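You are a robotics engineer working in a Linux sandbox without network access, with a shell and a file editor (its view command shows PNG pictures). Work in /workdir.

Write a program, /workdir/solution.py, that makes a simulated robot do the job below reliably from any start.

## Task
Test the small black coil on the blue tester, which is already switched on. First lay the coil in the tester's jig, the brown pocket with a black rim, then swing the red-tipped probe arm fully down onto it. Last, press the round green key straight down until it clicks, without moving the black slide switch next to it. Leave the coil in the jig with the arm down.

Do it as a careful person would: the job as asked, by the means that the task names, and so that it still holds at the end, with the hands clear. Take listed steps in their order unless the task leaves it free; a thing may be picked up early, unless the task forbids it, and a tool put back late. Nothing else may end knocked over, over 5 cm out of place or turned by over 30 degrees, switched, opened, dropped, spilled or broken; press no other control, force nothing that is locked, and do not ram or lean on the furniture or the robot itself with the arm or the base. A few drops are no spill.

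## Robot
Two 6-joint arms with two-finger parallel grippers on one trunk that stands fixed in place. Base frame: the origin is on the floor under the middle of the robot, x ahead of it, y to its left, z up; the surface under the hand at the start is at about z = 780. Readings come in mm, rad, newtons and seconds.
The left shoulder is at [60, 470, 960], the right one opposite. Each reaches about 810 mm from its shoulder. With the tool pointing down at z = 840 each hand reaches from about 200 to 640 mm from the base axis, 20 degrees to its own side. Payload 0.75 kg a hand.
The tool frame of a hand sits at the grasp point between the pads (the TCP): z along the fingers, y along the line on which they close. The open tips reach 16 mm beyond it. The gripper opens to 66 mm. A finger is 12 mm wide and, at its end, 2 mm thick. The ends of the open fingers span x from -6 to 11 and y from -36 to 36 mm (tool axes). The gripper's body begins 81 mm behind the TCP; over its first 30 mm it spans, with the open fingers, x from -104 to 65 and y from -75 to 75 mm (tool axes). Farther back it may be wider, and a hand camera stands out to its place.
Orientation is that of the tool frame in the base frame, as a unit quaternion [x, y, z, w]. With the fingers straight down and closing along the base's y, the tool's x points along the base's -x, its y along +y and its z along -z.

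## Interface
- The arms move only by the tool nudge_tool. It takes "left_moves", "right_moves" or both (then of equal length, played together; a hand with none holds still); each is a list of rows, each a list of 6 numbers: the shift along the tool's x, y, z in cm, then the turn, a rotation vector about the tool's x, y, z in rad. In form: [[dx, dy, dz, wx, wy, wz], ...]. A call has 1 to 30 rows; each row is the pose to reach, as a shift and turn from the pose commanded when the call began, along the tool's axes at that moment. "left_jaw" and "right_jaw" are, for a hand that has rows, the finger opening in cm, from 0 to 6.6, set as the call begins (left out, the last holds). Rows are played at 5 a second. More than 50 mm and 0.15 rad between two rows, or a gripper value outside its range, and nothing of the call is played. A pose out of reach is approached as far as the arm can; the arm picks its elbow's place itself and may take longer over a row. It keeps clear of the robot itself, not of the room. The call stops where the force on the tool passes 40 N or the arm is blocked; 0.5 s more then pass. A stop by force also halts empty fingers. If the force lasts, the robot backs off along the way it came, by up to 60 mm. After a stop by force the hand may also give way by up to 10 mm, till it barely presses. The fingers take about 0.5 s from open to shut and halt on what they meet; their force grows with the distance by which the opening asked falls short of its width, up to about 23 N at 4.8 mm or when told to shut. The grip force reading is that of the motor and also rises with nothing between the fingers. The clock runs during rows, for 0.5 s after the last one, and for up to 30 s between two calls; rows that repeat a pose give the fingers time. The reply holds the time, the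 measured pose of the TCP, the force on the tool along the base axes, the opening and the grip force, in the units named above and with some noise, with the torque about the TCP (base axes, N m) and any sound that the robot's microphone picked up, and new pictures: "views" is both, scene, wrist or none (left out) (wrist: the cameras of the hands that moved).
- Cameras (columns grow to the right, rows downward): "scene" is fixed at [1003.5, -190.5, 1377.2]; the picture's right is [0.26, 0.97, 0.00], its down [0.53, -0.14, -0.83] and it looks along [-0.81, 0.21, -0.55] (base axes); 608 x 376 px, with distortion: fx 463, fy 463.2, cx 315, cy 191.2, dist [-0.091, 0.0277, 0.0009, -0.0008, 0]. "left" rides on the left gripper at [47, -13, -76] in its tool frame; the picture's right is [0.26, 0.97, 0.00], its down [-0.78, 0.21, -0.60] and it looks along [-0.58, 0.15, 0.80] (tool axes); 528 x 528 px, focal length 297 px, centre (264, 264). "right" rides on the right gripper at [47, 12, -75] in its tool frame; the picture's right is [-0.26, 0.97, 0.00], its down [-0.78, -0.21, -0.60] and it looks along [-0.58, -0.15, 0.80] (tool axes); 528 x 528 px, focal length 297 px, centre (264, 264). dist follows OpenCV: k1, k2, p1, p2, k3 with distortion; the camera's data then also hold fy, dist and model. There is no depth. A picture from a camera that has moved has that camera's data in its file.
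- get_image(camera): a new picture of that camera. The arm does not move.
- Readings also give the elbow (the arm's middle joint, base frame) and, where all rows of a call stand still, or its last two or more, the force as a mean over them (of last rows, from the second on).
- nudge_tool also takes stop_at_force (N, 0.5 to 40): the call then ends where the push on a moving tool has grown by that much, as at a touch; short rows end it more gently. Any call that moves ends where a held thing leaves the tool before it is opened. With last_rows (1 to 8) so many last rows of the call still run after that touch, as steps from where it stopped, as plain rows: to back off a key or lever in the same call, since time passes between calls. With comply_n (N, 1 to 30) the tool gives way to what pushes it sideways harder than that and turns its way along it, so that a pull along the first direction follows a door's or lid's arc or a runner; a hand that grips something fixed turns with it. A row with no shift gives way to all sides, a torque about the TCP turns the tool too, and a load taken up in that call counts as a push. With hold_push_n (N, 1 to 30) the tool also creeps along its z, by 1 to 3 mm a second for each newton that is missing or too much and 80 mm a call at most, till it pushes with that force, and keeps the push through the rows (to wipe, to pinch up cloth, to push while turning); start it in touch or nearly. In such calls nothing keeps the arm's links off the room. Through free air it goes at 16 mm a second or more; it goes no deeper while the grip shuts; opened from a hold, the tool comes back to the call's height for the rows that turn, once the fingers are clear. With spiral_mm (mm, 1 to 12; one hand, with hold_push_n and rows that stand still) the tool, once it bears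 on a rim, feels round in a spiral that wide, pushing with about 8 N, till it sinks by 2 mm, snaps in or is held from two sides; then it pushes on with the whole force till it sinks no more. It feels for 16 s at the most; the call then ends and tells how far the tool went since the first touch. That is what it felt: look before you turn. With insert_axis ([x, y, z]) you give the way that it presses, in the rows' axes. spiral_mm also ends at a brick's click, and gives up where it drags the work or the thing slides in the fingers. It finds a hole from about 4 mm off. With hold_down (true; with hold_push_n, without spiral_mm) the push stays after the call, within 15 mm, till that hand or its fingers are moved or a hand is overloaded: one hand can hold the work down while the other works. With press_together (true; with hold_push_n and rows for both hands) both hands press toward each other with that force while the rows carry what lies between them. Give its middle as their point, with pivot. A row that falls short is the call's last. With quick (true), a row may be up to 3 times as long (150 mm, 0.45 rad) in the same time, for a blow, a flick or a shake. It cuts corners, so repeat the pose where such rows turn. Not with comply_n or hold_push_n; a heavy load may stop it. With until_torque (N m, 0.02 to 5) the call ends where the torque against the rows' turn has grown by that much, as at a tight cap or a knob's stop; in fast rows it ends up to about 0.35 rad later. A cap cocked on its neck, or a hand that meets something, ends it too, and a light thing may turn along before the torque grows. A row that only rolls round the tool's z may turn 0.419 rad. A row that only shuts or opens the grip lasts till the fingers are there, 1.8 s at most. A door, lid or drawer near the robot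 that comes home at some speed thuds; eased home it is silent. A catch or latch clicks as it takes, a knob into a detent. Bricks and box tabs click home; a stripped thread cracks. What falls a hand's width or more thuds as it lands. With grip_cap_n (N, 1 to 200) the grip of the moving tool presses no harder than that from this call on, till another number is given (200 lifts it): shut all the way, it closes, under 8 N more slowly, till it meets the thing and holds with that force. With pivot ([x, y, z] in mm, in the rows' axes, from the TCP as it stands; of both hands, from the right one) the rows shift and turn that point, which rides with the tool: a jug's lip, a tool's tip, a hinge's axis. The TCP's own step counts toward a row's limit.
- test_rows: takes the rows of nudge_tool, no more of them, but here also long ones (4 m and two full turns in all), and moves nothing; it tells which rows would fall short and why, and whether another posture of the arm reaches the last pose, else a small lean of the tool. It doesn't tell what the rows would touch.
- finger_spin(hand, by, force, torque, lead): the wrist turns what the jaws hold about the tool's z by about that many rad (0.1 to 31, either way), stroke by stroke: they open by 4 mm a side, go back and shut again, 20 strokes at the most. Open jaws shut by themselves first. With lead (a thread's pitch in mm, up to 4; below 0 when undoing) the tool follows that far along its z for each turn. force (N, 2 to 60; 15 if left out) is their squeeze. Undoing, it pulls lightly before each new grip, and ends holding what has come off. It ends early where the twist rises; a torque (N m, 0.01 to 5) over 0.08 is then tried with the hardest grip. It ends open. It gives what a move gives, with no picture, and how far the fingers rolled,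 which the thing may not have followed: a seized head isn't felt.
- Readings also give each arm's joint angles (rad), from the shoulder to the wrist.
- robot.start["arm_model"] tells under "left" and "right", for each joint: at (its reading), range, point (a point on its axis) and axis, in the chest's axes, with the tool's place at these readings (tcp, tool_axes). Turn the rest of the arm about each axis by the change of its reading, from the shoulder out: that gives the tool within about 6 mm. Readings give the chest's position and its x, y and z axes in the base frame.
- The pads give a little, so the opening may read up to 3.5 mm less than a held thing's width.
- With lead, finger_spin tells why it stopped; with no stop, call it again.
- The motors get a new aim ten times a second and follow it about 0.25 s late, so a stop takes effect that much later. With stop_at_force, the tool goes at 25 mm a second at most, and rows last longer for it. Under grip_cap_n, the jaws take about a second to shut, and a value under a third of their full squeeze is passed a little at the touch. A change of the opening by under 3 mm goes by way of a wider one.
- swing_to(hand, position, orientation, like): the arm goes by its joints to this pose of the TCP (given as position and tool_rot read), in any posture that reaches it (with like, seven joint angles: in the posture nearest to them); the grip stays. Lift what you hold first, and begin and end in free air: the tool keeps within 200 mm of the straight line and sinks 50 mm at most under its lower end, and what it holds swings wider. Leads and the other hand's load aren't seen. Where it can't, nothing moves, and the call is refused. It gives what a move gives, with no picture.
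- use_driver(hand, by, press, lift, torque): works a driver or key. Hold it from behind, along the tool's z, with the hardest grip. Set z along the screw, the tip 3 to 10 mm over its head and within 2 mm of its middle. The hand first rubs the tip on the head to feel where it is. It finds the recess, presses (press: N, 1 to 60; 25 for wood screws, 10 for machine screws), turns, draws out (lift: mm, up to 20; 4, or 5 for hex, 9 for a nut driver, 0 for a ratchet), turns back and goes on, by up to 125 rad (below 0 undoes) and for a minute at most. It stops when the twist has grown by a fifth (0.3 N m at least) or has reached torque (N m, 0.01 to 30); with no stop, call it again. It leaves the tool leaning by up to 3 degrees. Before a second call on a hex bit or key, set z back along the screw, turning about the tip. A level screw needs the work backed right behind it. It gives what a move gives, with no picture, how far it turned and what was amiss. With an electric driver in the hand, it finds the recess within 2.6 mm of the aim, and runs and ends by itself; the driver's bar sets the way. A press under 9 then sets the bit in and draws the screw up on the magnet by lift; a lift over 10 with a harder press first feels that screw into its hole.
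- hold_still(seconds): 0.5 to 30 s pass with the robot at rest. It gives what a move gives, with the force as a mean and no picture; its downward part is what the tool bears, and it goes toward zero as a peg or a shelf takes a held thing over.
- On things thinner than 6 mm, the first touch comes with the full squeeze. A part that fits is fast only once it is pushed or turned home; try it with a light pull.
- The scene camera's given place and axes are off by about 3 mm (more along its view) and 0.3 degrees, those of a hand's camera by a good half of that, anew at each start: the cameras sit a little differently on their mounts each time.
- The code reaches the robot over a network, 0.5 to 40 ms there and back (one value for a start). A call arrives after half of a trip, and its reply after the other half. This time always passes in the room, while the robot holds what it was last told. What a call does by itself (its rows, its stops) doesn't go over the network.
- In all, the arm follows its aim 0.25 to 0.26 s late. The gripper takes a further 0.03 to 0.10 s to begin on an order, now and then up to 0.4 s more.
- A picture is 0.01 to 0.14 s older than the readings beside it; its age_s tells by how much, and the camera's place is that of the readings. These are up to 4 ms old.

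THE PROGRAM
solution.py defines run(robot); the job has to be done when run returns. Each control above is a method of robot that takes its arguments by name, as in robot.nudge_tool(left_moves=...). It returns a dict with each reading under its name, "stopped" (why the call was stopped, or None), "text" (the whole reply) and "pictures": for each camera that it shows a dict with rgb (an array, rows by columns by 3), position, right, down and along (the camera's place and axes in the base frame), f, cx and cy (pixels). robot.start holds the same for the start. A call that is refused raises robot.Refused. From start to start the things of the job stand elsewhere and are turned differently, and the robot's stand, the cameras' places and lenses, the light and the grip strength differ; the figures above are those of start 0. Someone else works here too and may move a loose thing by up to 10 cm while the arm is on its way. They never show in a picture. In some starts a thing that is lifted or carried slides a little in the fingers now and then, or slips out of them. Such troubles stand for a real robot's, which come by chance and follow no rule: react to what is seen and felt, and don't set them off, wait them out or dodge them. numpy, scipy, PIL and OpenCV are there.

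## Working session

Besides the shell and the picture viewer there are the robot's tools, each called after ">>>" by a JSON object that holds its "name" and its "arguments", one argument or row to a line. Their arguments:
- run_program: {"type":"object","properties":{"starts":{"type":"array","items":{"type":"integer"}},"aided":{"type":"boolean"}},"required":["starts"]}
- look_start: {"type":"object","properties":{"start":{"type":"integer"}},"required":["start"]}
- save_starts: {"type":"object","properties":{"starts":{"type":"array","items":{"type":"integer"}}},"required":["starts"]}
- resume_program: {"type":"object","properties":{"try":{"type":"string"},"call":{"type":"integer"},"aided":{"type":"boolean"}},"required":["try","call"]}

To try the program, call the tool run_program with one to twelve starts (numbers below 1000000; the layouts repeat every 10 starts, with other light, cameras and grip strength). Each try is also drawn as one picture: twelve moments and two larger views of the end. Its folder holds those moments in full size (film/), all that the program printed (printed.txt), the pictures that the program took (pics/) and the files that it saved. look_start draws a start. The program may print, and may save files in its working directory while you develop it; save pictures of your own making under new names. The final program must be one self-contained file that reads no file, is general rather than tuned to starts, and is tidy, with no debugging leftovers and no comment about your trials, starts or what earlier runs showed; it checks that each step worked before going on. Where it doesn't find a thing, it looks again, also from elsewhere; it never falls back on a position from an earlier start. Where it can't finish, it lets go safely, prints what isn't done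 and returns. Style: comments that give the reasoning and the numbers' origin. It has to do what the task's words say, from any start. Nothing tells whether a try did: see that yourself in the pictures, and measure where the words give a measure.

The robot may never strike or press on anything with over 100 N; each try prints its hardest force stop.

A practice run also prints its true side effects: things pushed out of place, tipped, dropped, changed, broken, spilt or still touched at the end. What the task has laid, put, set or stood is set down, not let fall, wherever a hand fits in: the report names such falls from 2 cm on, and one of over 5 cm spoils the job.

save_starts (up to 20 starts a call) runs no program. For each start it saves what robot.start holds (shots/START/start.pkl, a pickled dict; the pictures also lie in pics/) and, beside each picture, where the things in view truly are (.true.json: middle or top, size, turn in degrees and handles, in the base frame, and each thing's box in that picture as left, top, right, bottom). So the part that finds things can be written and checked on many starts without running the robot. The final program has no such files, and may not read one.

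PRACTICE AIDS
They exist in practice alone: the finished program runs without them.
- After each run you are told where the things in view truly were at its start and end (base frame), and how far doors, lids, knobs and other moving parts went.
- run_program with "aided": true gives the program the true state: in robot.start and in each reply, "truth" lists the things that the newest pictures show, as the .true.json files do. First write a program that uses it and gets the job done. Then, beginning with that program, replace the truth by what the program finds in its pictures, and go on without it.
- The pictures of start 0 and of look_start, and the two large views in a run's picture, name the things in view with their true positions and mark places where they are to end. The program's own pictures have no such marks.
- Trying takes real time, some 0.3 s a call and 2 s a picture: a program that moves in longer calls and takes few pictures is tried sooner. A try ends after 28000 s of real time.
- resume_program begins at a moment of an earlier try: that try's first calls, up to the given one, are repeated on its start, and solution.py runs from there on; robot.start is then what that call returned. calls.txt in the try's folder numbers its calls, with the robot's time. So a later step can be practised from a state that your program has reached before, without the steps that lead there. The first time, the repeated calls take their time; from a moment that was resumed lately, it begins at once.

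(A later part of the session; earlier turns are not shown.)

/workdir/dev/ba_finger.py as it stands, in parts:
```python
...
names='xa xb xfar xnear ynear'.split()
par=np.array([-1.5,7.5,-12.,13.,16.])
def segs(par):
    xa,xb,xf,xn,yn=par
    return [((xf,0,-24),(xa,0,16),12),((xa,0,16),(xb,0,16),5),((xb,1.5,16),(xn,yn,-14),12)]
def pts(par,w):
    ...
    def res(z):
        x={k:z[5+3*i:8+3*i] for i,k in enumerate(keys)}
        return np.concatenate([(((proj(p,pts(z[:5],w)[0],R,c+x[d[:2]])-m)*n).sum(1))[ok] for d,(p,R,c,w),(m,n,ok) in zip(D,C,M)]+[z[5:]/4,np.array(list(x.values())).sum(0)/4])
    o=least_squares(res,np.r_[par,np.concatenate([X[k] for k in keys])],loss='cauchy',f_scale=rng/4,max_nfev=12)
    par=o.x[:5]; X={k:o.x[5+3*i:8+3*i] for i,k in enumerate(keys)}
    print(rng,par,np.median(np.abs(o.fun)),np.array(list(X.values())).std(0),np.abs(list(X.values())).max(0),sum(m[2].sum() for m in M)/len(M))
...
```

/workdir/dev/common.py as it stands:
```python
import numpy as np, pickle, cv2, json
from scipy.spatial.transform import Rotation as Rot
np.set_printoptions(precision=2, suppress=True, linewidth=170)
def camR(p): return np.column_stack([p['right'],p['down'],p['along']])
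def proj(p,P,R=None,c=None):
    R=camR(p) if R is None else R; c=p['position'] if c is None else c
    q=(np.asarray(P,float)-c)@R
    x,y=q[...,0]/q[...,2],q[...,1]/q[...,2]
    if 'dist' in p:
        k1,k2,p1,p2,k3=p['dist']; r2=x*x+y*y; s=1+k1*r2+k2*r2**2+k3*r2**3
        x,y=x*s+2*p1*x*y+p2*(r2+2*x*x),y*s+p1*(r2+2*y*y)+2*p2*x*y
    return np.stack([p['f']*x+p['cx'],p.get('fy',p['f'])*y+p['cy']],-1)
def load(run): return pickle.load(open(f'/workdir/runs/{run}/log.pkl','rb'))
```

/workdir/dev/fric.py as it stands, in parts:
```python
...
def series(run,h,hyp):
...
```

View /workdir/dev/m.png

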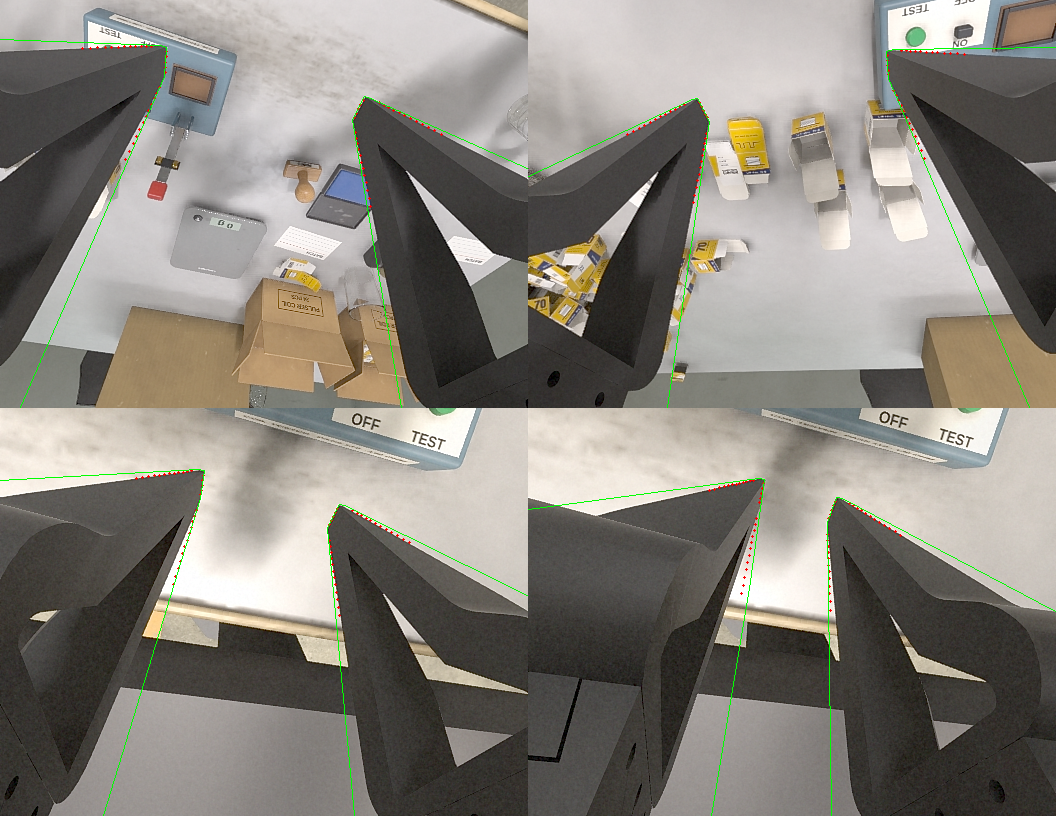

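```bash
cd /workdir; sed -i "s/par=np.array(\[-1.5,7.5,-12.,13.,16.\])/par=np.array([-1.5,8.3,-14.,14.6,14.,3.])/; s/xa,xb,xf,xn,yn=par/xa,xb,xf,xn,yn,yf=par/; s/((xf,0,-24)/((xf,yf,-24)/; s/z\[5+3\*i:8+3\*i\]/z[6+3*i:9+3*i]/; s/z\[:5\]/z[:6]/; s/z\[5:\]/z[6:]/; s/o.x\[:5\]/o.x[:6]/; s/o.x\[5+3\*i:8+3\*i\]/o.x[6+3*i:9+3*i]/; s/max_nfev=12/max_nfev=25/" dev/ba_finger.py; python3 dev/ba_finger.py
cat > dev/ba_coil.py <<'E'
import sys; sys.path.insert(0,'dev')
from common import *
from scipy.optimize import least_squares
# hand-clicked features in the zoomed crops (x4): dot, terminal+, terminal-, tab corners
L=load('002_start0'); pics=[r for t,r in L if t=='coil']
print([r['right_position'] for r in pics])
obs={3:((185,145),{'dot':(256,316),'t+':(362,293),'t-':(153,341),'c++':(429,110),'c+-':(454,237),'c-+':(56,202),'c--':(106,320),'h+':(408,187)}),
     4:((200,125),{'dot':(258,331),'t+':(311,248),'t-':(210,409),'c++':(288,64),'c+-':(402,131),'h+':(330,132)}),
     5:((200,125),{'dot':(268,336),'t+':(245,249),'t-':(289,416),'c++':(159,117),'c+-':(287,86),'h+':(228,135)})}
def model(g):
    zt,tx,tz,w,pz,hx=g
    return {'dot':(0,0,zt),'t+':(tx,0,tz),'t-':(-tx,0,tz),'c++':(19,w,pz),'c+-':(19,-w,pz),'c-+':(-19,w,pz),'c--':(-19,-w,pz),'h+':(hx,0,pz)}
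a=np.radians(68); Rc=Rot.from_rotvec([0,0,a]).as_matrix(); org=np.array([469,-238,780.])
def pose(p,x): return Rc.T@Rot.from_rotvec(x[:3]/100).as_matrix()@camR(p), Rc.T@(p['position']+x[3:]-org)
def res(z):
    m=model(z[:6]); out=[(z[4:5]-1.5)*2,(z[2:3]-20)*2]
    for k,(i,(o,f)) in enumerate(obs.items()):
        p=pics[i]['pictures']['right']; x=z[6+6*k:12+6*k]; R,c=pose(p,x)
        for n,v in f.items(): out.append((proj(p,m[n],R,c)-(np.array(o)+np.array(v)/4))*3)
        out.append(x[:3]/3); out.append(x[3:]/10)
    return np.concatenate(out)
o=least_squares(res,np.r_[18,8,20,7,1.5,15,np.zeros(18)]); print(o.x[:6],o.x[6:].reshape(3,6),np.abs(o.fun).max())
tiles=[]
for k,(i,(b,f)) in enumerate(obs.items()):
    p=pics[i]['pictures']['right']; R,c=pose(p,o.x[6+6*k:12+6*k])
    im=cv2.resize((255*(p['rgb'][b[1]:b[1]+130,b[0]:b[0]+130]/255)**.6).astype(np.uint8),(520,520),interpolation=cv2.INTER_CUBIC)
    ha,hb,r,z0,z1=11,12,2.5,1.5,o.x[0]
    S=np.array([(np.cos(t)*np.cos(e),np.sin(t)*np.cos(e),np.sin(e)) for t in np.radians(np.arange(0,360,22.5)) for e in np.radians(np.arange(-90,91,22.5))])
    V=np.array([(x*(ha-r),y*(hb-r),z) for x in(-1,1) for y in(-1,1) for z in(z0+r,z1-r)]); V=(V[:,None]+r*S).reshape(-1,3)
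    cv2.polylines(im,[cv2.convexHull(((proj(p,V,R,c)-b)*4).astype(np.int32))],True,(0,255,0))
    tiles.append(im)
cv2.imwrite('dev/m.png',np.hstack(tiles)[...,::-1])
E
python3 dev/ba_coil.py
```

```text
20 [ -2.13   8.11 -16.27  13.38  17.83   3.94] 0.2683788822350016 [1.51 1.36 1.84] [3.62 3.54 4.56] 55.43181818181818
12 [ -2.01   8.1  -16.33  13.55  16.95   3.99] 0.21420789485059605 [1.52 1.37 1.83] [3.63 3.62 4.59] 55.43181818181818
6 [ -1.95   8.1  -16.18  13.66  16.41   3.93] 0.19777143016610566 [1.51 1.37 1.83] [3.61 3.63 4.57] 54.95454545454545
3 [ -1.93   8.1  -16.13  13.67  16.36   3.9 ] 0.19020718018919797 [1.52 1.37 1.83] [3.6  3.65 4.59] 54.72727272727273
2 [ -1.92   8.1  -16.13  13.66  16.4    3.9 ] 0.18660758770818603 [1.52 1.37 1.84] [3.6  3.65 4.57] 54.56818181818182
[[470.6, -237.4, 908.8], [468.9, -238.7, 859.1], [468.5, -239.6, 828.5], [468.8, -237.1, 814.1], [467.5, -240.2, 825.8], [470.2, -237.2, 831.6]]
[20.01  9.7  20.19  6.97  1.28 15.41] [[ 0.32 -4.46  1.38 -3.97  6.2   3.15]
 [ 0.85 -2.88  0.44 -2.32  5.49  4.94]
 [-0.27 -2.02  1.89 -2.3   7.55  6.36]] 1.5734233366381432
```

View /workdir/dev/m.png

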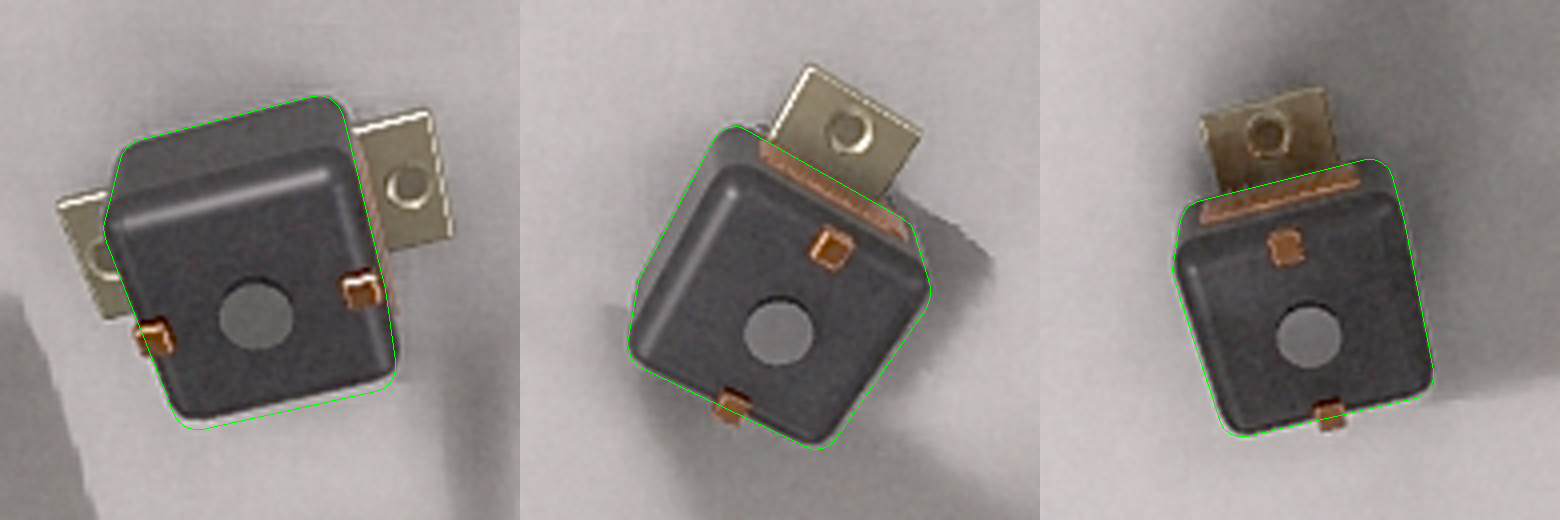

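```bash
mkdir -p /workdir/src; cd /workdir; cat > src/a_head.py <<'E'
"""Test the coil: lay it in the jig, swing the probe arm down, press the green key.

The arms read their own pose some millimetres and degrees wrong, and the jig leaves the
coil only 3.5 mm a side. So each contact is aimed by a picture from close by, in which
the outlines of a measured model (tester, coil, fingers) are fitted to edges. The same
fits tell the offsets of the arm's joints, which makes the next move land where meant.

The jig lies out of reach of the hand on the coil's side. That hand therefore sets the
coil down on a bare patch of table that both hands reach, and the other one takes over.

Lengths are in mm and angles in rad. A pose is a 4 x 4 matrix, in the base frame unless
said otherwise.
"""
from collections import namedtuple
from itertools import product

import cv2
import numpy as np
from scipy.ndimage import maximum_filter
from scipy.spatial.transform import Rotation

DEG = np.pi / 180
TABLE_Z = 780.0  # from the robot's description
UP = np.array([0.0, 0.0, 1.0])

# The tester, measured in close pictures. Its frame lies on the table under its middle,
# with x from the jig to the hinge and y from the key to the jig. Rectangles are
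# (x0, x1, y0, y1).
CASE, CASE_TOP = (-60, 60, -90, 90), 40.0
PANEL = (-54.0, -2.8, -85.1, 6.4)
DISPLAY, DISPLAY_TOP = (13.3, 42.6, -72.0, -8.1), 42.4
JIG, JIG_FLOOR, JIG_RIM = (-30.5, 2.5, 22.5, 67.5), 42.0, 45.0
SEAT = np.array([-14.0, 45.0, JIG_FLOOR])
KEY, KEY_RADIUS = np.array([-24.0, -58.0, 46.5]), 9.9  # the middle of its top
HINGE = np.array([40.0, 45.0, 70.0])
PROBE_UP = 105 * DEG  # 0 is down on the coil
RED_TIP = ((80.0, 102.0), (-8.5, 8.5), (-5.0, 5.0))  # along the probe arm, across, thick

# The coil, measured likewise: a rounded block on a brass strip, with two copper
# terminals on top. Its frame lies under its middle, with x along the strip.
BLOCK, BLOCK_ROUNDING = ((-11.0, 11.0), (-12.0, 12.0), (1.5, 18.5)), 2.5
STRIP, STRIP_TOP = (-19, 19, -7, 7), 1.3
TERMINAL_X, TERMINAL_HALF, COIL_TOP = 9.5, 1.5, 20.0

# A finger, measured in the hand cameras: (tool x, outward from the pad, tool z).
FINGERTIP = np.array([3.1, 0.0, 16.0])
FINGER_EDGES = (((-16.1, 3.9, -24), (-1.9, 0, 16)),
                ((-1.9, 0, 16), (8.1, 0, 16)),
                ((8.1, 1.5, 16), (13.7, 16.4, -14)))
FINGER_HULL = ((-1.9, 0, 16), (8.1, 0, 16), (8.1, 2, 16), (16, 22, -25), (25, 4, -50),
               (25, 30, -50), (25, 6, -68), (20, 35, -68), (-32, 8, -68), (-32, 35, -68))
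FULL_OPENING = 66.0


class Setback(Exception):
    """A step did not go as planned; it may be tried again."""


# ------------------------------------------------------------------------- geometry

def unit(vectors):
    return vectors / np.linalg.norm(vectors, axis=-1, keepdims=True)


def wrap(angle, period=2 * np.pi):
    return (angle + period / 2) % period - period / 2


def turn(rotation_vector):
    return cv2.Rodrigues(np.asarray(rotation_vector, float))[0]


def turn_vector(axes):
    return Rotation.from_matrix(axes).as_rotvec()


def frame(place=(0, 0, 0), axes=None):
    pose = np.eye(4)
    pose[:3, 3] = place
    if axes is not None:
        pose[:3, :3] = axes
    return pose


def inverse(pose):
    return frame(-pose[:3, :3].T @ pose[:3, 3], pose[:3, :3].T)


def apply(pose, points):
    return np.asarray(points, float) @ pose[:3, :3].T + pose[:3, 3]


def raised(pose, height):
    return frame(height * UP) @ pose


def lying(x, y, yaw, z=TABLE_Z):
    """The pose of a thing that stands upright on a level surface."""
    return frame((x, y, z), turn(yaw * UP))


def yaw_of(pose):
    return np.arctan2(pose[1, 0], pose[0, 0])


def fingertips_at(point, heading, lean):
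    """The tool pose with the fingertips round `point` and the camera toward `heading`.

    With a lean the fingers point toward the heading, and the hand's body draws back.
    """
    axes = turn(heading * UP) @ turn((0, -lean, 0)) @ np.diag([1.0, -1.0, -1.0])
    return frame(point - axes @ FINGERTIP, axes)


def corners(rectangle, z):
    """A level rectangle's corners, counter-clockwise from above."""
    x0, x1, y0, y1 = rectangle
    return np.array([(x0, y0, z), (x1, y0, z), (x1, y1, z), (x0, y1, z)], float)


def within(points, rectangle, margin=0.0):
    x0, x1, y0, y1 = rectangle
    x, y = points[..., 0], points[..., 1]
    return (x > x0 - margin) & (x < x1 + margin) & (y > y0 - margin) & (y < y1 + margin)


def grid(rectangle, step, z):
    x0, x1, y0, y1 = rectangle
    x, y = np.meshgrid(np.arange(x0, x1 + step / 2, step), np.arange(y0, y1 + step / 2, step),
                       indexing="ij")
    return np.stack([x, y, np.full(x.shape, float(z))], axis=-1)


def rounded_box(extents, radius):
    """Points whose convex hull is the box with its edges rounded."""
    ball = unit(np.array([d for d in product((-2, -1, 0, 1, 2), repeat=3) if any(d)], float))
    core = np.array(list(product(*[(low + radius, high - radius) for low, high in extents])))
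    return (core[:, None] + radius * ball).reshape(-1, 3)


E
cat > src/b_vision.py <<'E'
# ------------------------------------------------------------------------- pictures

class Camera:
    """One picture, with the lens and the pose that took it."""

    def __init__(self, picture):
        axes = np.column_stack([picture[name] for name in ("right", "down", "along")])
        self.pose = frame(picture["position"], Rotation.from_matrix(axes).as_matrix())
        self.focal = np.array([picture["f"], picture.get("fy", picture["f"])])
        self.centre = np.array([picture["cx"], picture["cy"]]) - 0.5  # to array indices
        self.distortion = picture.get("dist")
        rgb = cv2.GaussianBlur(picture["rgb"].astype(np.float32), (0, 0), 0.7)
        # The grey table is the largest bright thing in view. Scaling it to (1, 1, 1)
        # takes out exposure and colour cast; clipped pixels have lost their cast.
        pixels = rgb.reshape(-1, 3)
        pixels = pixels[pixels.max(axis=1) < 250]
        bright = pixels[pixels.min(axis=1) >= np.percentile(pixels.min(axis=1), 75)]
        self.rgb = rgb / np.maximum(np.median(bright, axis=0), 1)
        self.open = np.ones(rgb.shape[:2], np.uint8)  # 0 where something hides the view

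    def pixels(self, points):
        """Where points, given in the camera's frame, fall in the picture."""
        xy = np.clip(points[..., :2] / np.maximum(points[..., 2:], 1.0), -20, 20)
        if self.distortion is not None:
            k1, k2, p1, p2, k3 = self.distortion
            x, y = np.moveaxis(np.clip(xy, -1.2, 1.2), -1, 0)  # beyond the picture anyway
            r2 = x * x + y * y
            radial = 1 + r2 * (k1 + r2 * (k2 + r2 * k3))
            xy = np.stack([x * radial + 2 * p1 * x * y + p2 * (r2 + 2 * x * x),
                           y * radial + 2 * p2 * x * y + p1 * (r2 + 2 * y * y)], axis=-1)
        return xy * self.focal + self.centre

    def project(self, points):
        return self.pixels(apply(inverse(self.pose), points))

    def sample(self, pixels, image=None):
        """The colours at a 2-D array of pixels, and which of them are in plain view."""
        pixels = pixels.astype(np.float32)
        values = cv2.remap(self.rgb if image is None else image, pixels, None,
                           cv2.INTER_LINEAR, borderMode=cv2.BORDER_REPLICATE)
        return values, cv2.remap(self.open, pixels, None, cv2.INTER_NEAREST) > 0

    def hide(self, points, margin):
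        """Ignore the pixels that a convex body, given in the camera's frame, covers."""
        hull = cv2.convexHull(np.round(self.pixels(points)).astype(np.int32))
        cv2.fillConvexPoly(self.open, hull, 0)
        cv2.polylines(self.open, [hull], True, 0, 2 * margin)


def tint(rgb, weights):
    """A colour difference relative to the brightness, so that shade does not change it."""
    return rgb @ np.asarray(weights, np.float32) / (rgb.mean(axis=-1) + 0.15)


WARM, GREEN, RED = (1, 0, -1), (-0.7, 1, -0.3), (1, -1, 0)

# The kinds of edge: weights on (r, g, b) that make the inside higher than the outside,
# and the least step over 2 px, relative to the brightness there. That is about a third
# of what such edges show in a soft picture.
Edge = namedtuple("Edge", "weights least")
EDGES = {
    "panel": Edge((1, 0, 0), 0.10),
    "display": Edge((0.4, 0.4, 0.2), 0.15),
    "jig": Edge((1.2, -0.1, -1), 0.06),
    "key": Edge((-1, 0.7, 0), 0.10),
    "red": Edge((0.7, -1, 0), 0.10),
    "black": Edge((-0.4, -0.4, -0.2), 0.10),
    "brass": Edge((0.3, 0, -1), 0.07),
    "copper": Edge((1, 0, -1), 0.05),
}


def along_lines(starts, ends, spacing):
    """Evenly spaced points on a chain of lines, and the lines' directions there."""
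    starts, ends = np.asarray(starts, float), np.asarray(ends, float)
    lengths = np.linalg.norm(ends - starts, axis=1)
    total = np.cumsum(lengths)
    count = max(1, round(total[-1] / spacing))
    marks = (np.arange(count) + 0.5) * total[-1] / count
    line = np.searchsorted(total, marks)
    directions = unit(ends[line] - starts[line])
    return ends[line] - (total[line] - marks)[:, None] * directions, directions


def around(polygon, spacing):
    return along_lines(polygon, np.roll(polygon, -1, axis=0), spacing)


def silhouette(body, pose):
    """The corners of a convex body's outline, counter-clockwise as the camera sees it."""
    seen = apply(pose, body)
    flat = (1000 * seen[:, :2] / np.maximum(seen[:, 2:], 1.0)).astype(np.float32)
    return body[cv2.convexHull(flat, clockwise=True, returnPoints=False).ravel()]


def behind(points, polygon, pose):
    """Which points the camera sees inside a convex, counter-clockwise polygon."""
    rays = apply(pose, polygon)
    return (apply(pose, points) @ np.cross(rays, np.roll(rays, -1, axis=0)).T < 0).all(axis=1)


# An outline is a list of (kind, points, directions) in the thing's own frame, running
# counter-clockwise round the inside. `pose` is that of the thing in the camera's frame.

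def tester_outline(pose):
    eye = inverse(pose)[:3, 3]
    # A wall of the jig that faces the camera meets the floor; the others hide its edge.
    floor = corners(JIG, JIG_FLOOR)
    ends = np.roll(floor, -1, axis=0)
    facing = np.cross(ends - floor, eye - floor)[:, 2] > 0
    lift = np.where(facing, 0, JIG_RIM - JIG_FLOOR)[:, None] * UP
    # Of the key only the far half of the top's rim stands against the panel.
    angles = np.arange(24) * np.pi / 12
    spokes = np.column_stack([np.cos(angles), np.sin(angles), 0 * angles])
    spokes = spokes[spokes @ (eye - KEY) < KEY_RADIUS]
    return [("panel", *around(corners(PANEL, CASE_TOP), 4)),
            ("display", *around(corners(DISPLAY, DISPLAY_TOP), 4)),
            ("jig", *along_lines(floor + lift, ends + lift, 3)),
            ("key", KEY + KEY_RADIUS * spokes, np.cross(UP, spokes))]


BLOCK_BODY = rounded_box(BLOCK, BLOCK_ROUNDING)
COIL_BODY = np.vstack([BLOCK_BODY, corners(STRIP, 0)])
RED_BODY = rounded_box(RED_TIP, 2.0)


def coil_outline(pose):
    block, strip = silhouette(BLOCK_BODY, pose), silhouette(corners(STRIP, STRIP_TOP), pose)
    outline = []
    for kind, polygon, other in (("black", block, strip), ("brass", strip, block)):
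        points, directions = around(polygon, 2)
        free = ~behind(points, other, pose)
        outline.append((kind, points[free], directions[free]))
    for x in (-TERMINAL_X, TERMINAL_X):
        top = (x - TERMINAL_HALF, x + TERMINAL_HALF, -TERMINAL_HALF, TERMINAL_HALF)
        body = np.vstack([corners(top, COIL_TOP), corners(top, BLOCK[2][1])])
        outline.append(("copper", *around(silhouette(body, pose), 1.5)))
    return outline


def red_tip_outline(pose):
    return [("red", *around(silhouette(RED_BODY, pose), 2))]


def on_finger(points, side, opening):
    return (np.asarray(points, float) + (0, opening / 2, 0)) * (1, side, 1)


def finger_outline(opening):
    starts, ends = np.transpose(FINGER_EDGES, (1, 0, 2))
    # One finger is the other's mirror image, so its edges run the other way.
    return [("black", *along_lines(on_finger(a, side, opening), on_finger(b, side, opening), 2))
            for side, a, b in ((-1, starts, ends), (1, ends, starts))]


def probe_pose(angle):
    """The probe arm in the tester's frame, with x from the hinge to the red tip."""
    return frame(HINGE, turn((0, angle, 0)) @ turn(np.pi * UP))


def find_edges(camera, pose, outline, reach):
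    """Seek each outline point's edge across the outline, up to `reach` px either way."""
    kinds = np.concatenate([[kind] * len(points) for kind, points, _ in outline])
    points = np.vstack([part[1] for part in outline])
    directions = np.vstack([part[2] for part in outline])
    at = camera.pixels(apply(pose, points))
    along = camera.pixels(apply(pose, points + 0.1 * directions)) - at
    outward = unit(np.column_stack([-along[:, 1], along[:, 0]]) + 1e-9)
    offsets = np.arange(-reach - 1.5, reach + 1.6, 0.5)
    rgb, visible = camera.sample(at[:, None] + offsets[:, None] * outward[:, None])
    level = np.einsum("nkc,nc->nk", rgb, [EDGES[kind].weights for kind in kinds])
    step = level[:, :-4] - level[:, 4:]
    offsets, visible = offsets[2:-2], visible[:, :-4] & visible[:, 4:]
    peaks = (step[:, 1:-1] >= step[:, :-2]) & (step[:, 1:-1] > step[:, 2:]) & visible[:, 1:-1]
    nearness = 1 - 0.5 * np.abs(offsets[1:-1]) / reach
    rows, best = np.arange(len(points)), 1 + np.argmax(step[:, 1:-1] * peaks * nearness, axis=1)
    before, peak, after = (step[rows, best + k] for k in (-1, 0, 1))
    offset = offsets[best] + 0.25 * (before - after) / np.minimum(before - 2 * peak + after, -1e-6)
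    least = np.array([EDGES[kind].least for kind in kinds])
    found = peaks[rows, best - 1] & (peak > least * (rgb[rows, best + 2].mean(axis=1) + 0.15))
    in_view = visible[:, len(offsets) // 2]
    return (points[found], (at + offset[:, None] * outward)[found], outward[found],
            kinds[found], kinds[in_view])


def solve(misses, guess, mean, cov, scale):
    """Gauss-Newton on pixel misses and a Gaussian prior; misses beyond `scale` fade out."""
    state, prior = guess.copy(), np.linalg.inv(cov)
    probes = np.diag(1e-2 * np.sqrt(np.diag(cov)))
    for _ in range(3):
        miss = misses(state)
        slopes = np.column_stack([(misses(state + d) - miss) / d.sum() for d in probes])
        weighted = slopes.T / (1 + (miss / scale) ** 2) / max(scale, 1.0) ** 2
        information = weighted @ slopes + prior
        state -= np.linalg.solve(information, weighted @ miss + prior @ (state - mean))
    return state, np.linalg.inv(information)


Fit = namedtuple("Fit", "state cov matched share")


def fit_outline(camera, placing, outline, mean, cov, reach, guess=None):
    """Fit a state to the picture's edges; `placing(state)` is the pose in the camera.

    The result counts the outline points that end within 1.2 px of an edge, and gives
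    their share of those in view for each kind of edge.
    """
    # Blur and glare shift all edges in or out by some 0.4 px. That is fitted too, as
    # the last unknown, so that it does not pass for a change of distance.
    state = np.append(mean if guess is None else guess, 0.0)
    mean, cov = np.append(mean, 0.0), np.pad(cov, (0, 1))
    cov[-1, -1] = 0.4 ** 2
    for span in (reach, reach, reach / 2, reach / 4, 0):
        span = max(2, round(span))
        pose = placing(state[:-1])
        points, edges, outward, kinds, in_view = find_edges(camera, pose, outline(pose), span)

        def misses(s):
            return ((camera.pixels(apply(placing(s[:-1]), points)) - edges) * outward).sum(1) + s[-1]

        state, fitted_cov = solve(misses, state, mean, cov, span / 3)
    matched = kinds[np.abs(misses(state)) < 1.2]
    share = {kind: np.sum(matched == kind) / max(np.sum(in_view == kind), 4) for kind in EDGES}
    return Fit(state[:-1], fitted_cov[:-1, :-1], len(matched), share)


WORKSPACE = (150, 750, -600, 600)  # the part of the table that the hands reach, and a rim


def spot_tester(camera):
    """Search the whole table for the tester's colours; gives (x, y, yaw) or None."""
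    step = 4.0
    cells = grid(WORKSPACE, step, TABLE_Z + CASE_TOP)
    rgb, visible = camera.sample(camera.project(cells))
    # Each colour counts fully from about the tint that it has in a pale picture.
    warm = tint(rgb, WARM)
    colours = np.stack([-warm / 0.25, warm / 0.35, tint(rgb, GREEN) / 0.35], axis=-1)
    colours = (np.clip(colours, 0, 1) * visible[..., None]).astype(np.float32)
    colours = np.pad(colours, ((30, 30), (30, 30), (0, 0)))
    best, best_score = None, 1.2  # of 3 at most; one colour alone gives up to 1
    for yaw in np.arange(72) * 5 * DEG:
        local = grid((-120, 120, -120, 120), step, 0) @ turn(yaw * UP)
        jig = within(local, JIG)
        key = np.linalg.norm(local[..., :2] - KEY[:2], axis=-1) < KEY_RADIUS
        blue = within(local, CASE) & ~(within(local, PANEL) | within(local, DISPLAY, 4)
                                       | within(local, JIG, 5))
        near = within(local, CASE, 12)
        pattern = np.stack([part / part.sum() - (near & ~part) / (near & ~part).sum()
                            for part in (blue, jig, key)], axis=-1).astype(np.float32)
        scores = cv2.matchTemplate(colours, pattern, cv2.TM_CCORR)
        if scores.max() > best_score:
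            best_score = scores.max()
            best = np.array([*cells.reshape(-1, 3)[scores.argmax(), :2], yaw])
    return best


def spot_dark_blocks(camera, z):
    """Places on the level `z` where something dark of the coil's size stands alone.

    Gives (contrast, point) pairs, the clearest first.
    """
    step = 2.0
    cells = grid(WORKSPACE, step, z + COIL_TOP / 2)
    rgb, visible = camera.sample(camera.project(cells))
    light = rgb.mean(axis=-1)
    core = cv2.blur(light, (9, 9))  # 18 mm lie within the block from any side
    # The ring clears the block even in a slanting view. Taking a low rank of it allows
    # for a neighbour on one side, but not for the corner of a large dark thing.
    patches = cv2.blur(light * visible, (3, 3))
    ring = np.sort([np.roll(patches, (round(14 * np.cos(a)), round(14 * np.sin(a))), (0, 1))
                    for a in np.arange(12) * np.pi / 6], axis=0)[4]
    contrast = (ring - core) / (ring + 0.15) * (cv2.erode(np.uint8(visible), np.ones((5, 5))) > 0)
    peaks = (contrast == maximum_filter(contrast, 13)) & (contrast > 0.2)
    return sorted(zip(contrast[peaks], cells[peaks] - COIL_TOP / 2 * UP), key=lambda p: -p[0])


MAP = grid(WORKSPACE, 5.0, TABLE_Z)


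def bare_table(camera):
    """Which cells of MAP this picture shows as bare table: grey, light and smooth."""
    light = cv2.GaussianBlur(np.log(camera.rgb.mean(axis=-1) + 0.1), (0, 0), 1.0)
    slope = np.hypot(*np.gradient(light))
    pixels = camera.project(MAP)
    rgb, visible = camera.sample(pixels)
    # Shadows halve the light at most; stains tint it by under 0.2 and change it by
    # under 4 % a pixel.
    smooth = camera.sample(pixels, maximum_filter(slope, 3))[0] < 0.04
    return visible & smooth & (rgb.mean(axis=-1) > 0.4) & (np.abs(tint(rgb, WARM)) < 0.2)


E
cat > dev/t_start.py <<'E'
import sys,pickle,json,time
exec(open('src/a_head.py').read()+open('src/b_vision.py').read())
np.set_printoptions(precision=2,suppress=True,linewidth=200)
tiles=[]
for s in range(20):
    st=pickle.load(open(f'shots/{s}/start.pkl','rb')); th={}
    for c in ('scene','left','right'):
        for t in json.load(open(f'shots/{s}/pics/000_{c}.true.json'))['things']: th[t['name']]=t
    T=np.array(th['tester jig']['top'][:2])-[-14,45]; C=np.array(th['pulser coil']['centre'][:2])
    cam=Camera(st['pictures']['scene']); t0=time.time(); g=spot_tester(cam); t1=time.time()
    f=fit_outline(cam,lambda x:inverse(cam.pose)@lying(*x),tester_outline,g,np.diag([10,10,.1])**2,4); t2=time.time()
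    b=spot_dark_blocks(cam,TABLE_Z); b=[(c,p) for c,p in b if not within(apply(inverse(lying(*f.state)),p),CASE,10)]
    rank=[i for i,(c,p) in enumerate(b) if np.linalg.norm(p[:2]-C)<15]
    print(s,'coarse',g[:2]-T,'fit',f.state[:2]-T,round(wrap(f.state[2])/DEG,1),f.matched,np.array([f.share[k] for k in ('panel','display','jig','key')]),'| coil',rank,b[rank[0]][1][:2]-C if rank else None,np.array([c for c,p in b[:4]]),len(b),round(t1-t0,2),round(t2-t1,2))
    m=bare_table(cam); rgb=np.clip(cam.sample(cam.project(MAP))[0]*200,0,255).astype(np.uint8); rgb[m]=(rgb[m]*.5+[0,100,0]).astype(np.uint8)
    tiles.append(cv2.resize(rgb[::-1,::-1],None,fx=1.6,fy=1.6))
cv2.imwrite('dev/m.png',np.vstack([np.hstack(tiles[i:i+4]) for i in range(0,20,4)])[...,::-1])
E
python3 dev/t_start.py
```

```text
0 coarse [ 7. -2.] fit [ 9.82 -1.84] 0.5 165 [0.93 0.83 0.92 1.  ] | coil [] None [0.7  0.66 0.56 0.51] 21 0.74 0.01
1 coarse [9. 8.] fit [7.88 8.  ] -0.4 172 [1.   0.98 0.96 0.42] | coil [1] [-1.  0.] [0.66 0.58 0.55 0.54] 37 0.72 0.01
2 coarse [-3. -2.] fit [-2.31 -1.59] 0.2 174 [1.   0.96 0.98 0.58] | coil [1] [ 9. -7.] [0.59 0.54 0.53 0.52] 34 0.74 0.01
3 coarse [3. 4.] fit [4.25 2.85] 0.2 173 [1.   0.98 0.98 0.42] | coil [7] [14. -1.] [0.66 0.65 0.65 0.6 ] 49 0.75 0.01
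4 coarse [-3.  0.] fit [-0.32  2.54] 0.4 165 [0.97 1.   0.71 1.  ] | coil [1] [10.  2.] [0.63 0.59 0.57 0.57] 25 0.75 0.01
5 coarse [-11.  -2.] fit [-7.1   0.38] 0.3 159 [0.99 1.   0.63 0.75] | coil [0] [0. 0.] [0.63 0.54 0.52 0.39] 21 0.72 0.01
6 coarse [1. 2.] fit [2.03 2.6 ] 0.5 171 [0.96 0.96 0.94 0.75] | coil [0] [14.  1.] [0.68 0.55 0.55 0.53] 25 0.73 0.01
7 coarse [9. 4.] fit [6.23 6.05] 0.8 159 [0.99 1.   0.56 1.  ] | coil [] None [0.57 0.56 0.55 0.5 ] 37 0.76 0.01
8 coarse [-3. -6.] fit [-0.95 -4.3 ] 0.5 171 [1.   0.96 0.96 0.42] | coil [4] [10. -5.] [0.68 0.6  0.59 0.56] 34 0.76 0.01
9 coarse [9. 4.] fit [7.66 2.32] 0.3 169 [0.99 0.98 0.79 1.  ] | coil [] None [0.63 0.62 0.59 0.52] 38 0.78 0.01
10 coarse [7. 6.] fit [7.09 6.38] 0.7 160 [0.87 0.94 0.9  0.58] | coil [] None [0.7  0.69 0.56 0.56] 29 0.71 0.01
11 coarse [5. 0.] fit [4.04 3.09] -0.2 167 [1.   0.91 0.79 1.  ] | coil [0] [ 9. 10.] [0.57 0.56 0.55 0.55] 41 0.68 0.01
12 coarse [-7.  2.] fit [-6.83  2.14] 0.1 171 [1.   0.98 0.98 0.25] | coil [0] [ 3. -5.] [0.61 0.57 0.57 0.53] 30 0.71 0.01
13 coarse [-1.  4.] fit [2.4  3.61] -0.0 169 [1.   0.96 0.94 0.33] | coil [1] [10.  1.] [0.71 0.64 0.59 0.51] 16 0.7 0.01
14 coarse [1. 8.] fit [3.45 6.22] 0.2 171 [1.   0.98 0.9  0.58] | coil [0] [12. -4.] [0.66 0.62 0.58 0.52] 43 0.66 0.01
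15 coarse [ 1. -2.] fit [0.38 1.42] -0.1 165 [1.   0.87 0.79 1.  ] | coil [0] [2. 8.] [0.63 0.52 0.51 0.51] 43 0.67 0.01
16 coarse [1. 2.] fit [-0.29  3.09] 0.8 171 [1.   0.96 0.92 0.58] | coil [1] [12.  1.] [0.63 0.58 0.55 0.49] 23 0.7 0.01
17 coarse [-3.  0.] fit [-4.18  0.16] 0.1 173 [1.   1.   1.   0.25] | coil [4] [ 5. -6.] [0.63 0.61 0.61 0.6 ] 38 0.69 0.01
18 coarse [-3.  2.] fit [-2.97  4.55] 0.3 171 [0.97 0.98 0.94 0.58] | coil [0] [10.  5.] [0.68 0.66 0.61 0.59] 27 0.71 0.01
19 coarse [-7.  0.] fit [-5.65 -2.39] 0.6 170 [1.   0.98 0.88 0.58] | coil [12] [ 1. -8.] [0.69 0.69 0.67 0.66] 58 0.67 0.01
```

View /workdir/dev/m.png

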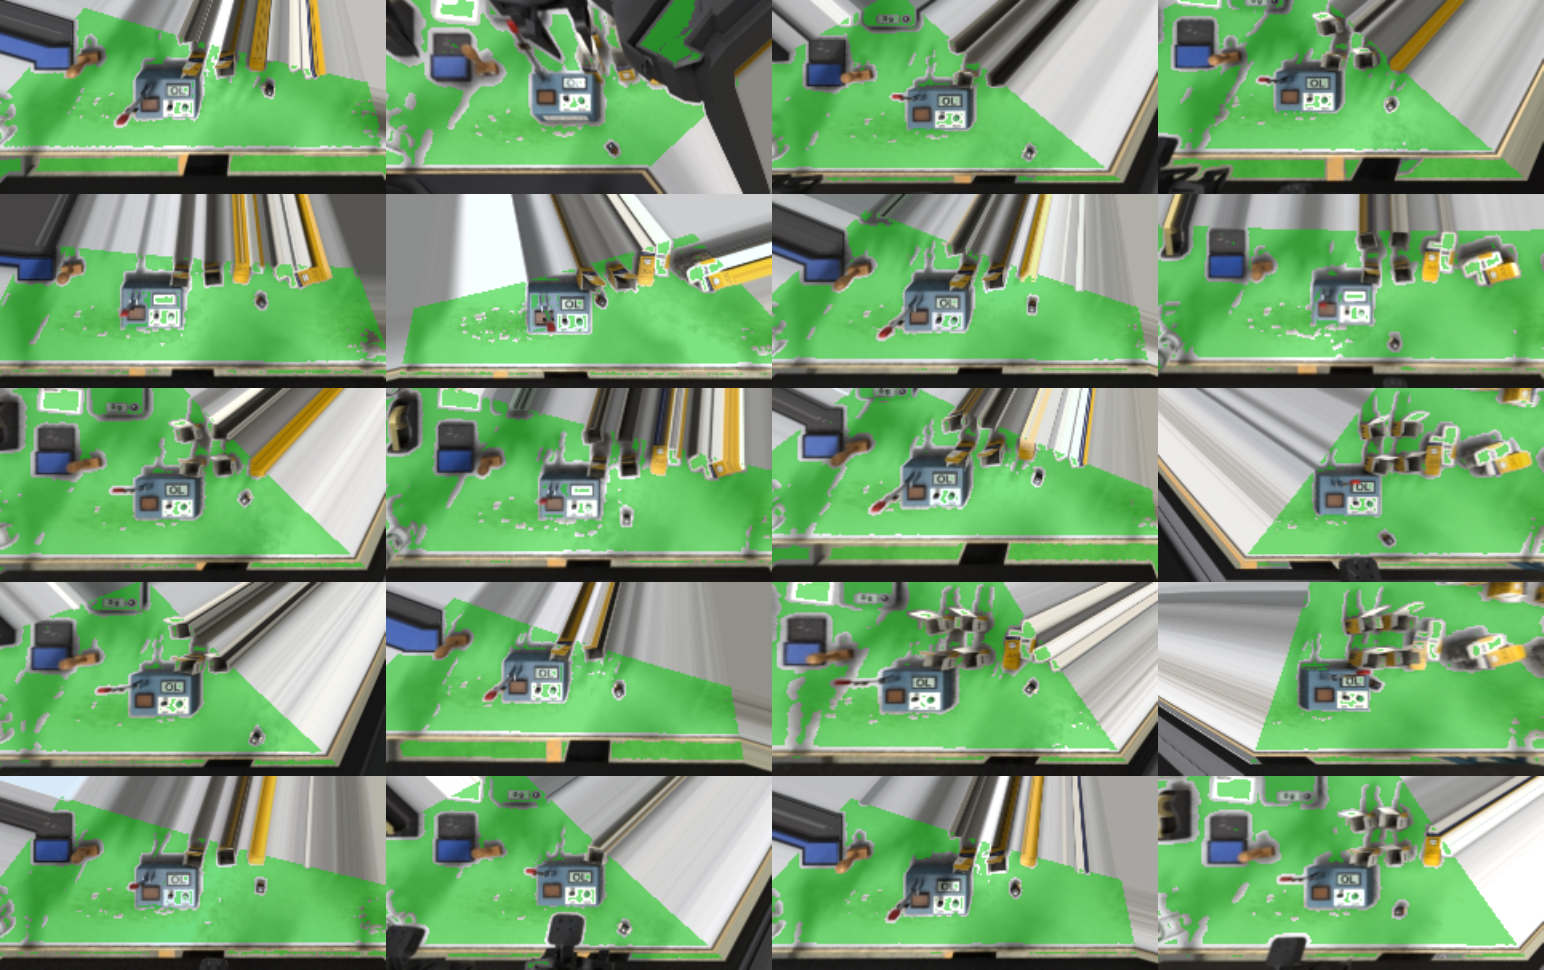

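```bash
cd /workdir; python3 - <<'E'
s=open('src/b_vision.py').read()
i=s.index('def spot_dark_blocks')
s=s[:i]+'''def looks_bare(camera, cells):
    """Which of these points the picture shows as bare table: grey, light and smooth."""
    light = cv2.GaussianBlur(np.log(camera.rgb.mean(axis=-1) + 0.1), (0, 0), 1.0)
    slope = maximum_filter(np.hypot(*np.gradient(light)), 3)
    pixels = camera.project(cells)
    rgb, visible = camera.sample(pixels)
    # Shadows halve the light at most; stains tint it by under 0.2 and change it by
    # under 5 % a pixel.
    return (visible & (rgb.mean(axis=-1) > 0.4) & (np.abs(tint(rgb, WARM)) < 0.2)
            & (camera.sample(pixels, slope)[0] < 0.05))


def spot_dark_blocks(camera, z):
    """Places on the level `z` where something dark of the coil's size stands alone.

    Gives (score, point) pairs, the best first.
    """
    cells = grid(WORKSPACE, 2.0, z + COIL_TOP / 2)
    rgb, visible = camera.sample(camera.project(cells))
    light = rgb.mean(axis=-1)
    # 18 mm lie within the block from any side; the opening removes its glinting dot.
    core = cv2.blur(cv2.morphologyEx(light, cv2.MORPH_OPEN, np.ones((7, 7))), (9, 9))

    def ring(image):  # at 34 mm it clears the coil even in a slanting view
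        return np.array([np.roll(image, (round(17 * np.cos(a)), round(17 * np.sin(a))), (0, 1))
                         for a in np.arange(16) * np.pi / 8])

    # A low rank allows for a neighbour on one side, not for the corner of a dark thing.
    surround = np.sort(ring(cv2.blur(light * visible, (3, 3))), axis=0)[5]
    contrast = (surround - core) / (surround + 0.15)
    contrast *= cv2.erode(np.uint8(visible), np.ones((5, 5)))
    peaks = (contrast == maximum_filter(contrast, 13)) & (contrast > 0.2)
    scores = contrast * (0.2 + ring(looks_bare(camera, cells)).mean(axis=0))
    return sorted(zip(scores[peaks], cells[peaks] - COIL_TOP / 2 * UP), key=lambda p: -p[0])


'''
open('src/b_vision.py','w').write(s)
E
cat > dev/t_start.py <<'E'
import sys,pickle,json,time
exec(open('src/a_head.py').read()+open('src/b_vision.py').read())
np.set_printoptions(precision=2,suppress=True,linewidth=200)
for s in range(20):
    st=pickle.load(open(f'shots/{s}/start.pkl','rb')); th={}
    for c in ('scene','left','right'):
        for t in json.load(open(f'shots/{s}/pics/000_{c}.true.json'))['things']: th[t['name']]=t
    T=np.array(th['tester jig']['top'][:2])-[-14,45]; C=np.array(th['pulser coil']['centre'][:2])
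    cam=Camera(st['pictures']['scene'])
    b=spot_dark_blocks(cam,TABLE_Z); b=[(c,p) for c,p in b if not within(apply(inverse(lying(*T,0)),p),CASE,10)]
    rank=[i for i,(c,p) in enumerate(b) if np.linalg.norm(p[:2]-C)<20]
    sh=[]
    for c,p in b[:5]:
        F=[fit_outline(cam,lambda x:inverse(cam.pose)@lying(*x),coil_outline,np.array([*p[:2],a*DEG]),np.diag([8,8,.3])**2,3) for a in range(0,180,30)]
        sh.append(max((f.share['black']+f.share['brass']+f.share['copper'])/3 for f in F))
    print(s,rank,b[rank[0]][1][:2]-C if rank else None,np.array([c for c,p in b[:5]]),np.array(sh))
E
python3 dev/t_start.py
```

```text
0 [0] [19. -2.] [0.77 0.51 0.39 0.31 0.3 ] [0.43 0.46 0.33 0.39 0.26]
1 [0] [3. 2.] [0.75 0.5  0.32 0.31 0.28] [0.97 0.47 0.45 0.37 0.36]
2 [0] [ 9. -7.] [0.65 0.4  0.4  0.34 0.33] [0.44 0.33 0.43 0.28 0.29]
3 [0] [12. -3.] [0.72 0.38 0.36 0.33 0.33] [0.43 0.42 0.38 0.45 0.23]
4 [0] [8. 2.] [0.74 0.46 0.29 0.25 0.22] [0.85 0.27 0.48 0.29 0.1 ]
5 [0] [ 0. -2.] [0.53 0.34 0.32 0.23 0.22] [0.8  0.51 0.35 0.18 0.21]
6 [0] [12.  1.] [0.76 0.49 0.4  0.35 0.33] [0.33 0.59 0.4  0.33 0.34]
7 [0] [13.  4.] [0.65 0.36 0.29 0.24 0.22] [0.68 0.39 0.37 0.37 0.1 ]
8 [0] [ 6. -7.] [0.67 0.41 0.4  0.36 0.36] [0.73 0.54 0.4  0.32 0.35]
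9 [] None [0.62 0.33 0.28 0.28 0.26] [0.56 0.38 0.36 0.26 0.45]
10 [0] [19.  4.] [0.72 0.48 0.34 0.33 0.33] [0.66 0.63 0.31 0.34 0.28]
11 [0] [9. 8.] [0.7  0.38 0.34 0.29 0.28] [0.95 0.48 0.28 0.23 0.3 ]
12 [0] [ 3. -5.] [0.68 0.41 0.38 0.38 0.33] [0.5  0.53 0.36 0.25 0.35]
13 [0] [12.  1.] [0.73 0.46 0.4  0.36 0.27] [0.36 0.46 0.27 0.19 0.33]
14 [0] [12. -4.] [0.72 0.34 0.32 0.32 0.31] [0.52 0.53 0.33 0.49 0.32]
15 [0] [2. 4.] [0.47 0.3  0.3  0.29 0.29] [0.51 0.51 0.31 0.22 0.25]
16 [0] [10.  1.] [0.74 0.36 0.35 0.29 0.26] [0.44 0.34 0.24 0.36 0.14]
17 [0] [ 3. -6.] [0.67 0.51 0.48 0.48 0.4 ] [0.48 0.29 0.32 0.33 0.31]
18 [0] [8. 5.] [0.8  0.53 0.52 0.33 0.29] [0.39 0.37 0.5  0.25 0.41]
19 [0] [-1. -8.] [0.7  0.54 0.53 0.53 0.41] [0.83 0.28 0.42 0.32 0.46]
```

```bash
cd /workdir; cat > dev/fric2.py <<'E'
import io,contextlib
with contextlib.redirect_stdout(io.StringIO()): exec(open('dev/fric.py').read())
X=[[] for _ in range(6)];Y=[[] for _ in range(6)]
for run in ['004_start3','004_start21']:
    for h in ['right','left']:
        D,M,T,H,Q=series(run,h,0)
        for j in range(6): X[j]+=list(np.diff(T[:,j])); Y[j]+=list(np.diff(D[:,j]))
        print(run,h,'tau +',np.array([np.median(T[M[:,j]>0.01,j]) for j in range(6)]),'tau -',np.array([np.median(T[M[:,j]<-0.01,j]) for j in range(6)]))
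print('Kp',np.array([-1/np.polyfit(X[j],Y[j],1)[0] for j in range(6)]))
E
python3 dev/fric2.py 2>/dev/null
```

```text
004_start3 right tau + [-0.39 -1.81 -1.6  -0.07 -0.3  -0.04] tau - [0.36 2.91 2.04 0.06 0.26 0.03]
004_start3 left tau + [-0.05 -1.78 -1.65 -0.09 -0.3  -0.01] tau - [ 0.33  3.35  2.34  0.09  0.28 -0.02]
004_start21 right tau + [-0.32 -1.9  -1.63 -0.1  -0.32 -0.03] tau - [0.26 3.3  1.97 0.09 0.31 0.04]
004_start21 left tau + [-0.18 -1.81 -1.32 -0.08 -0.33 -0.02] tau - [0.29 3.68 1.67 0.11 0.36 0.02]
Kp [149.15 142.1  198.    78.23  69.71  14.41]
```

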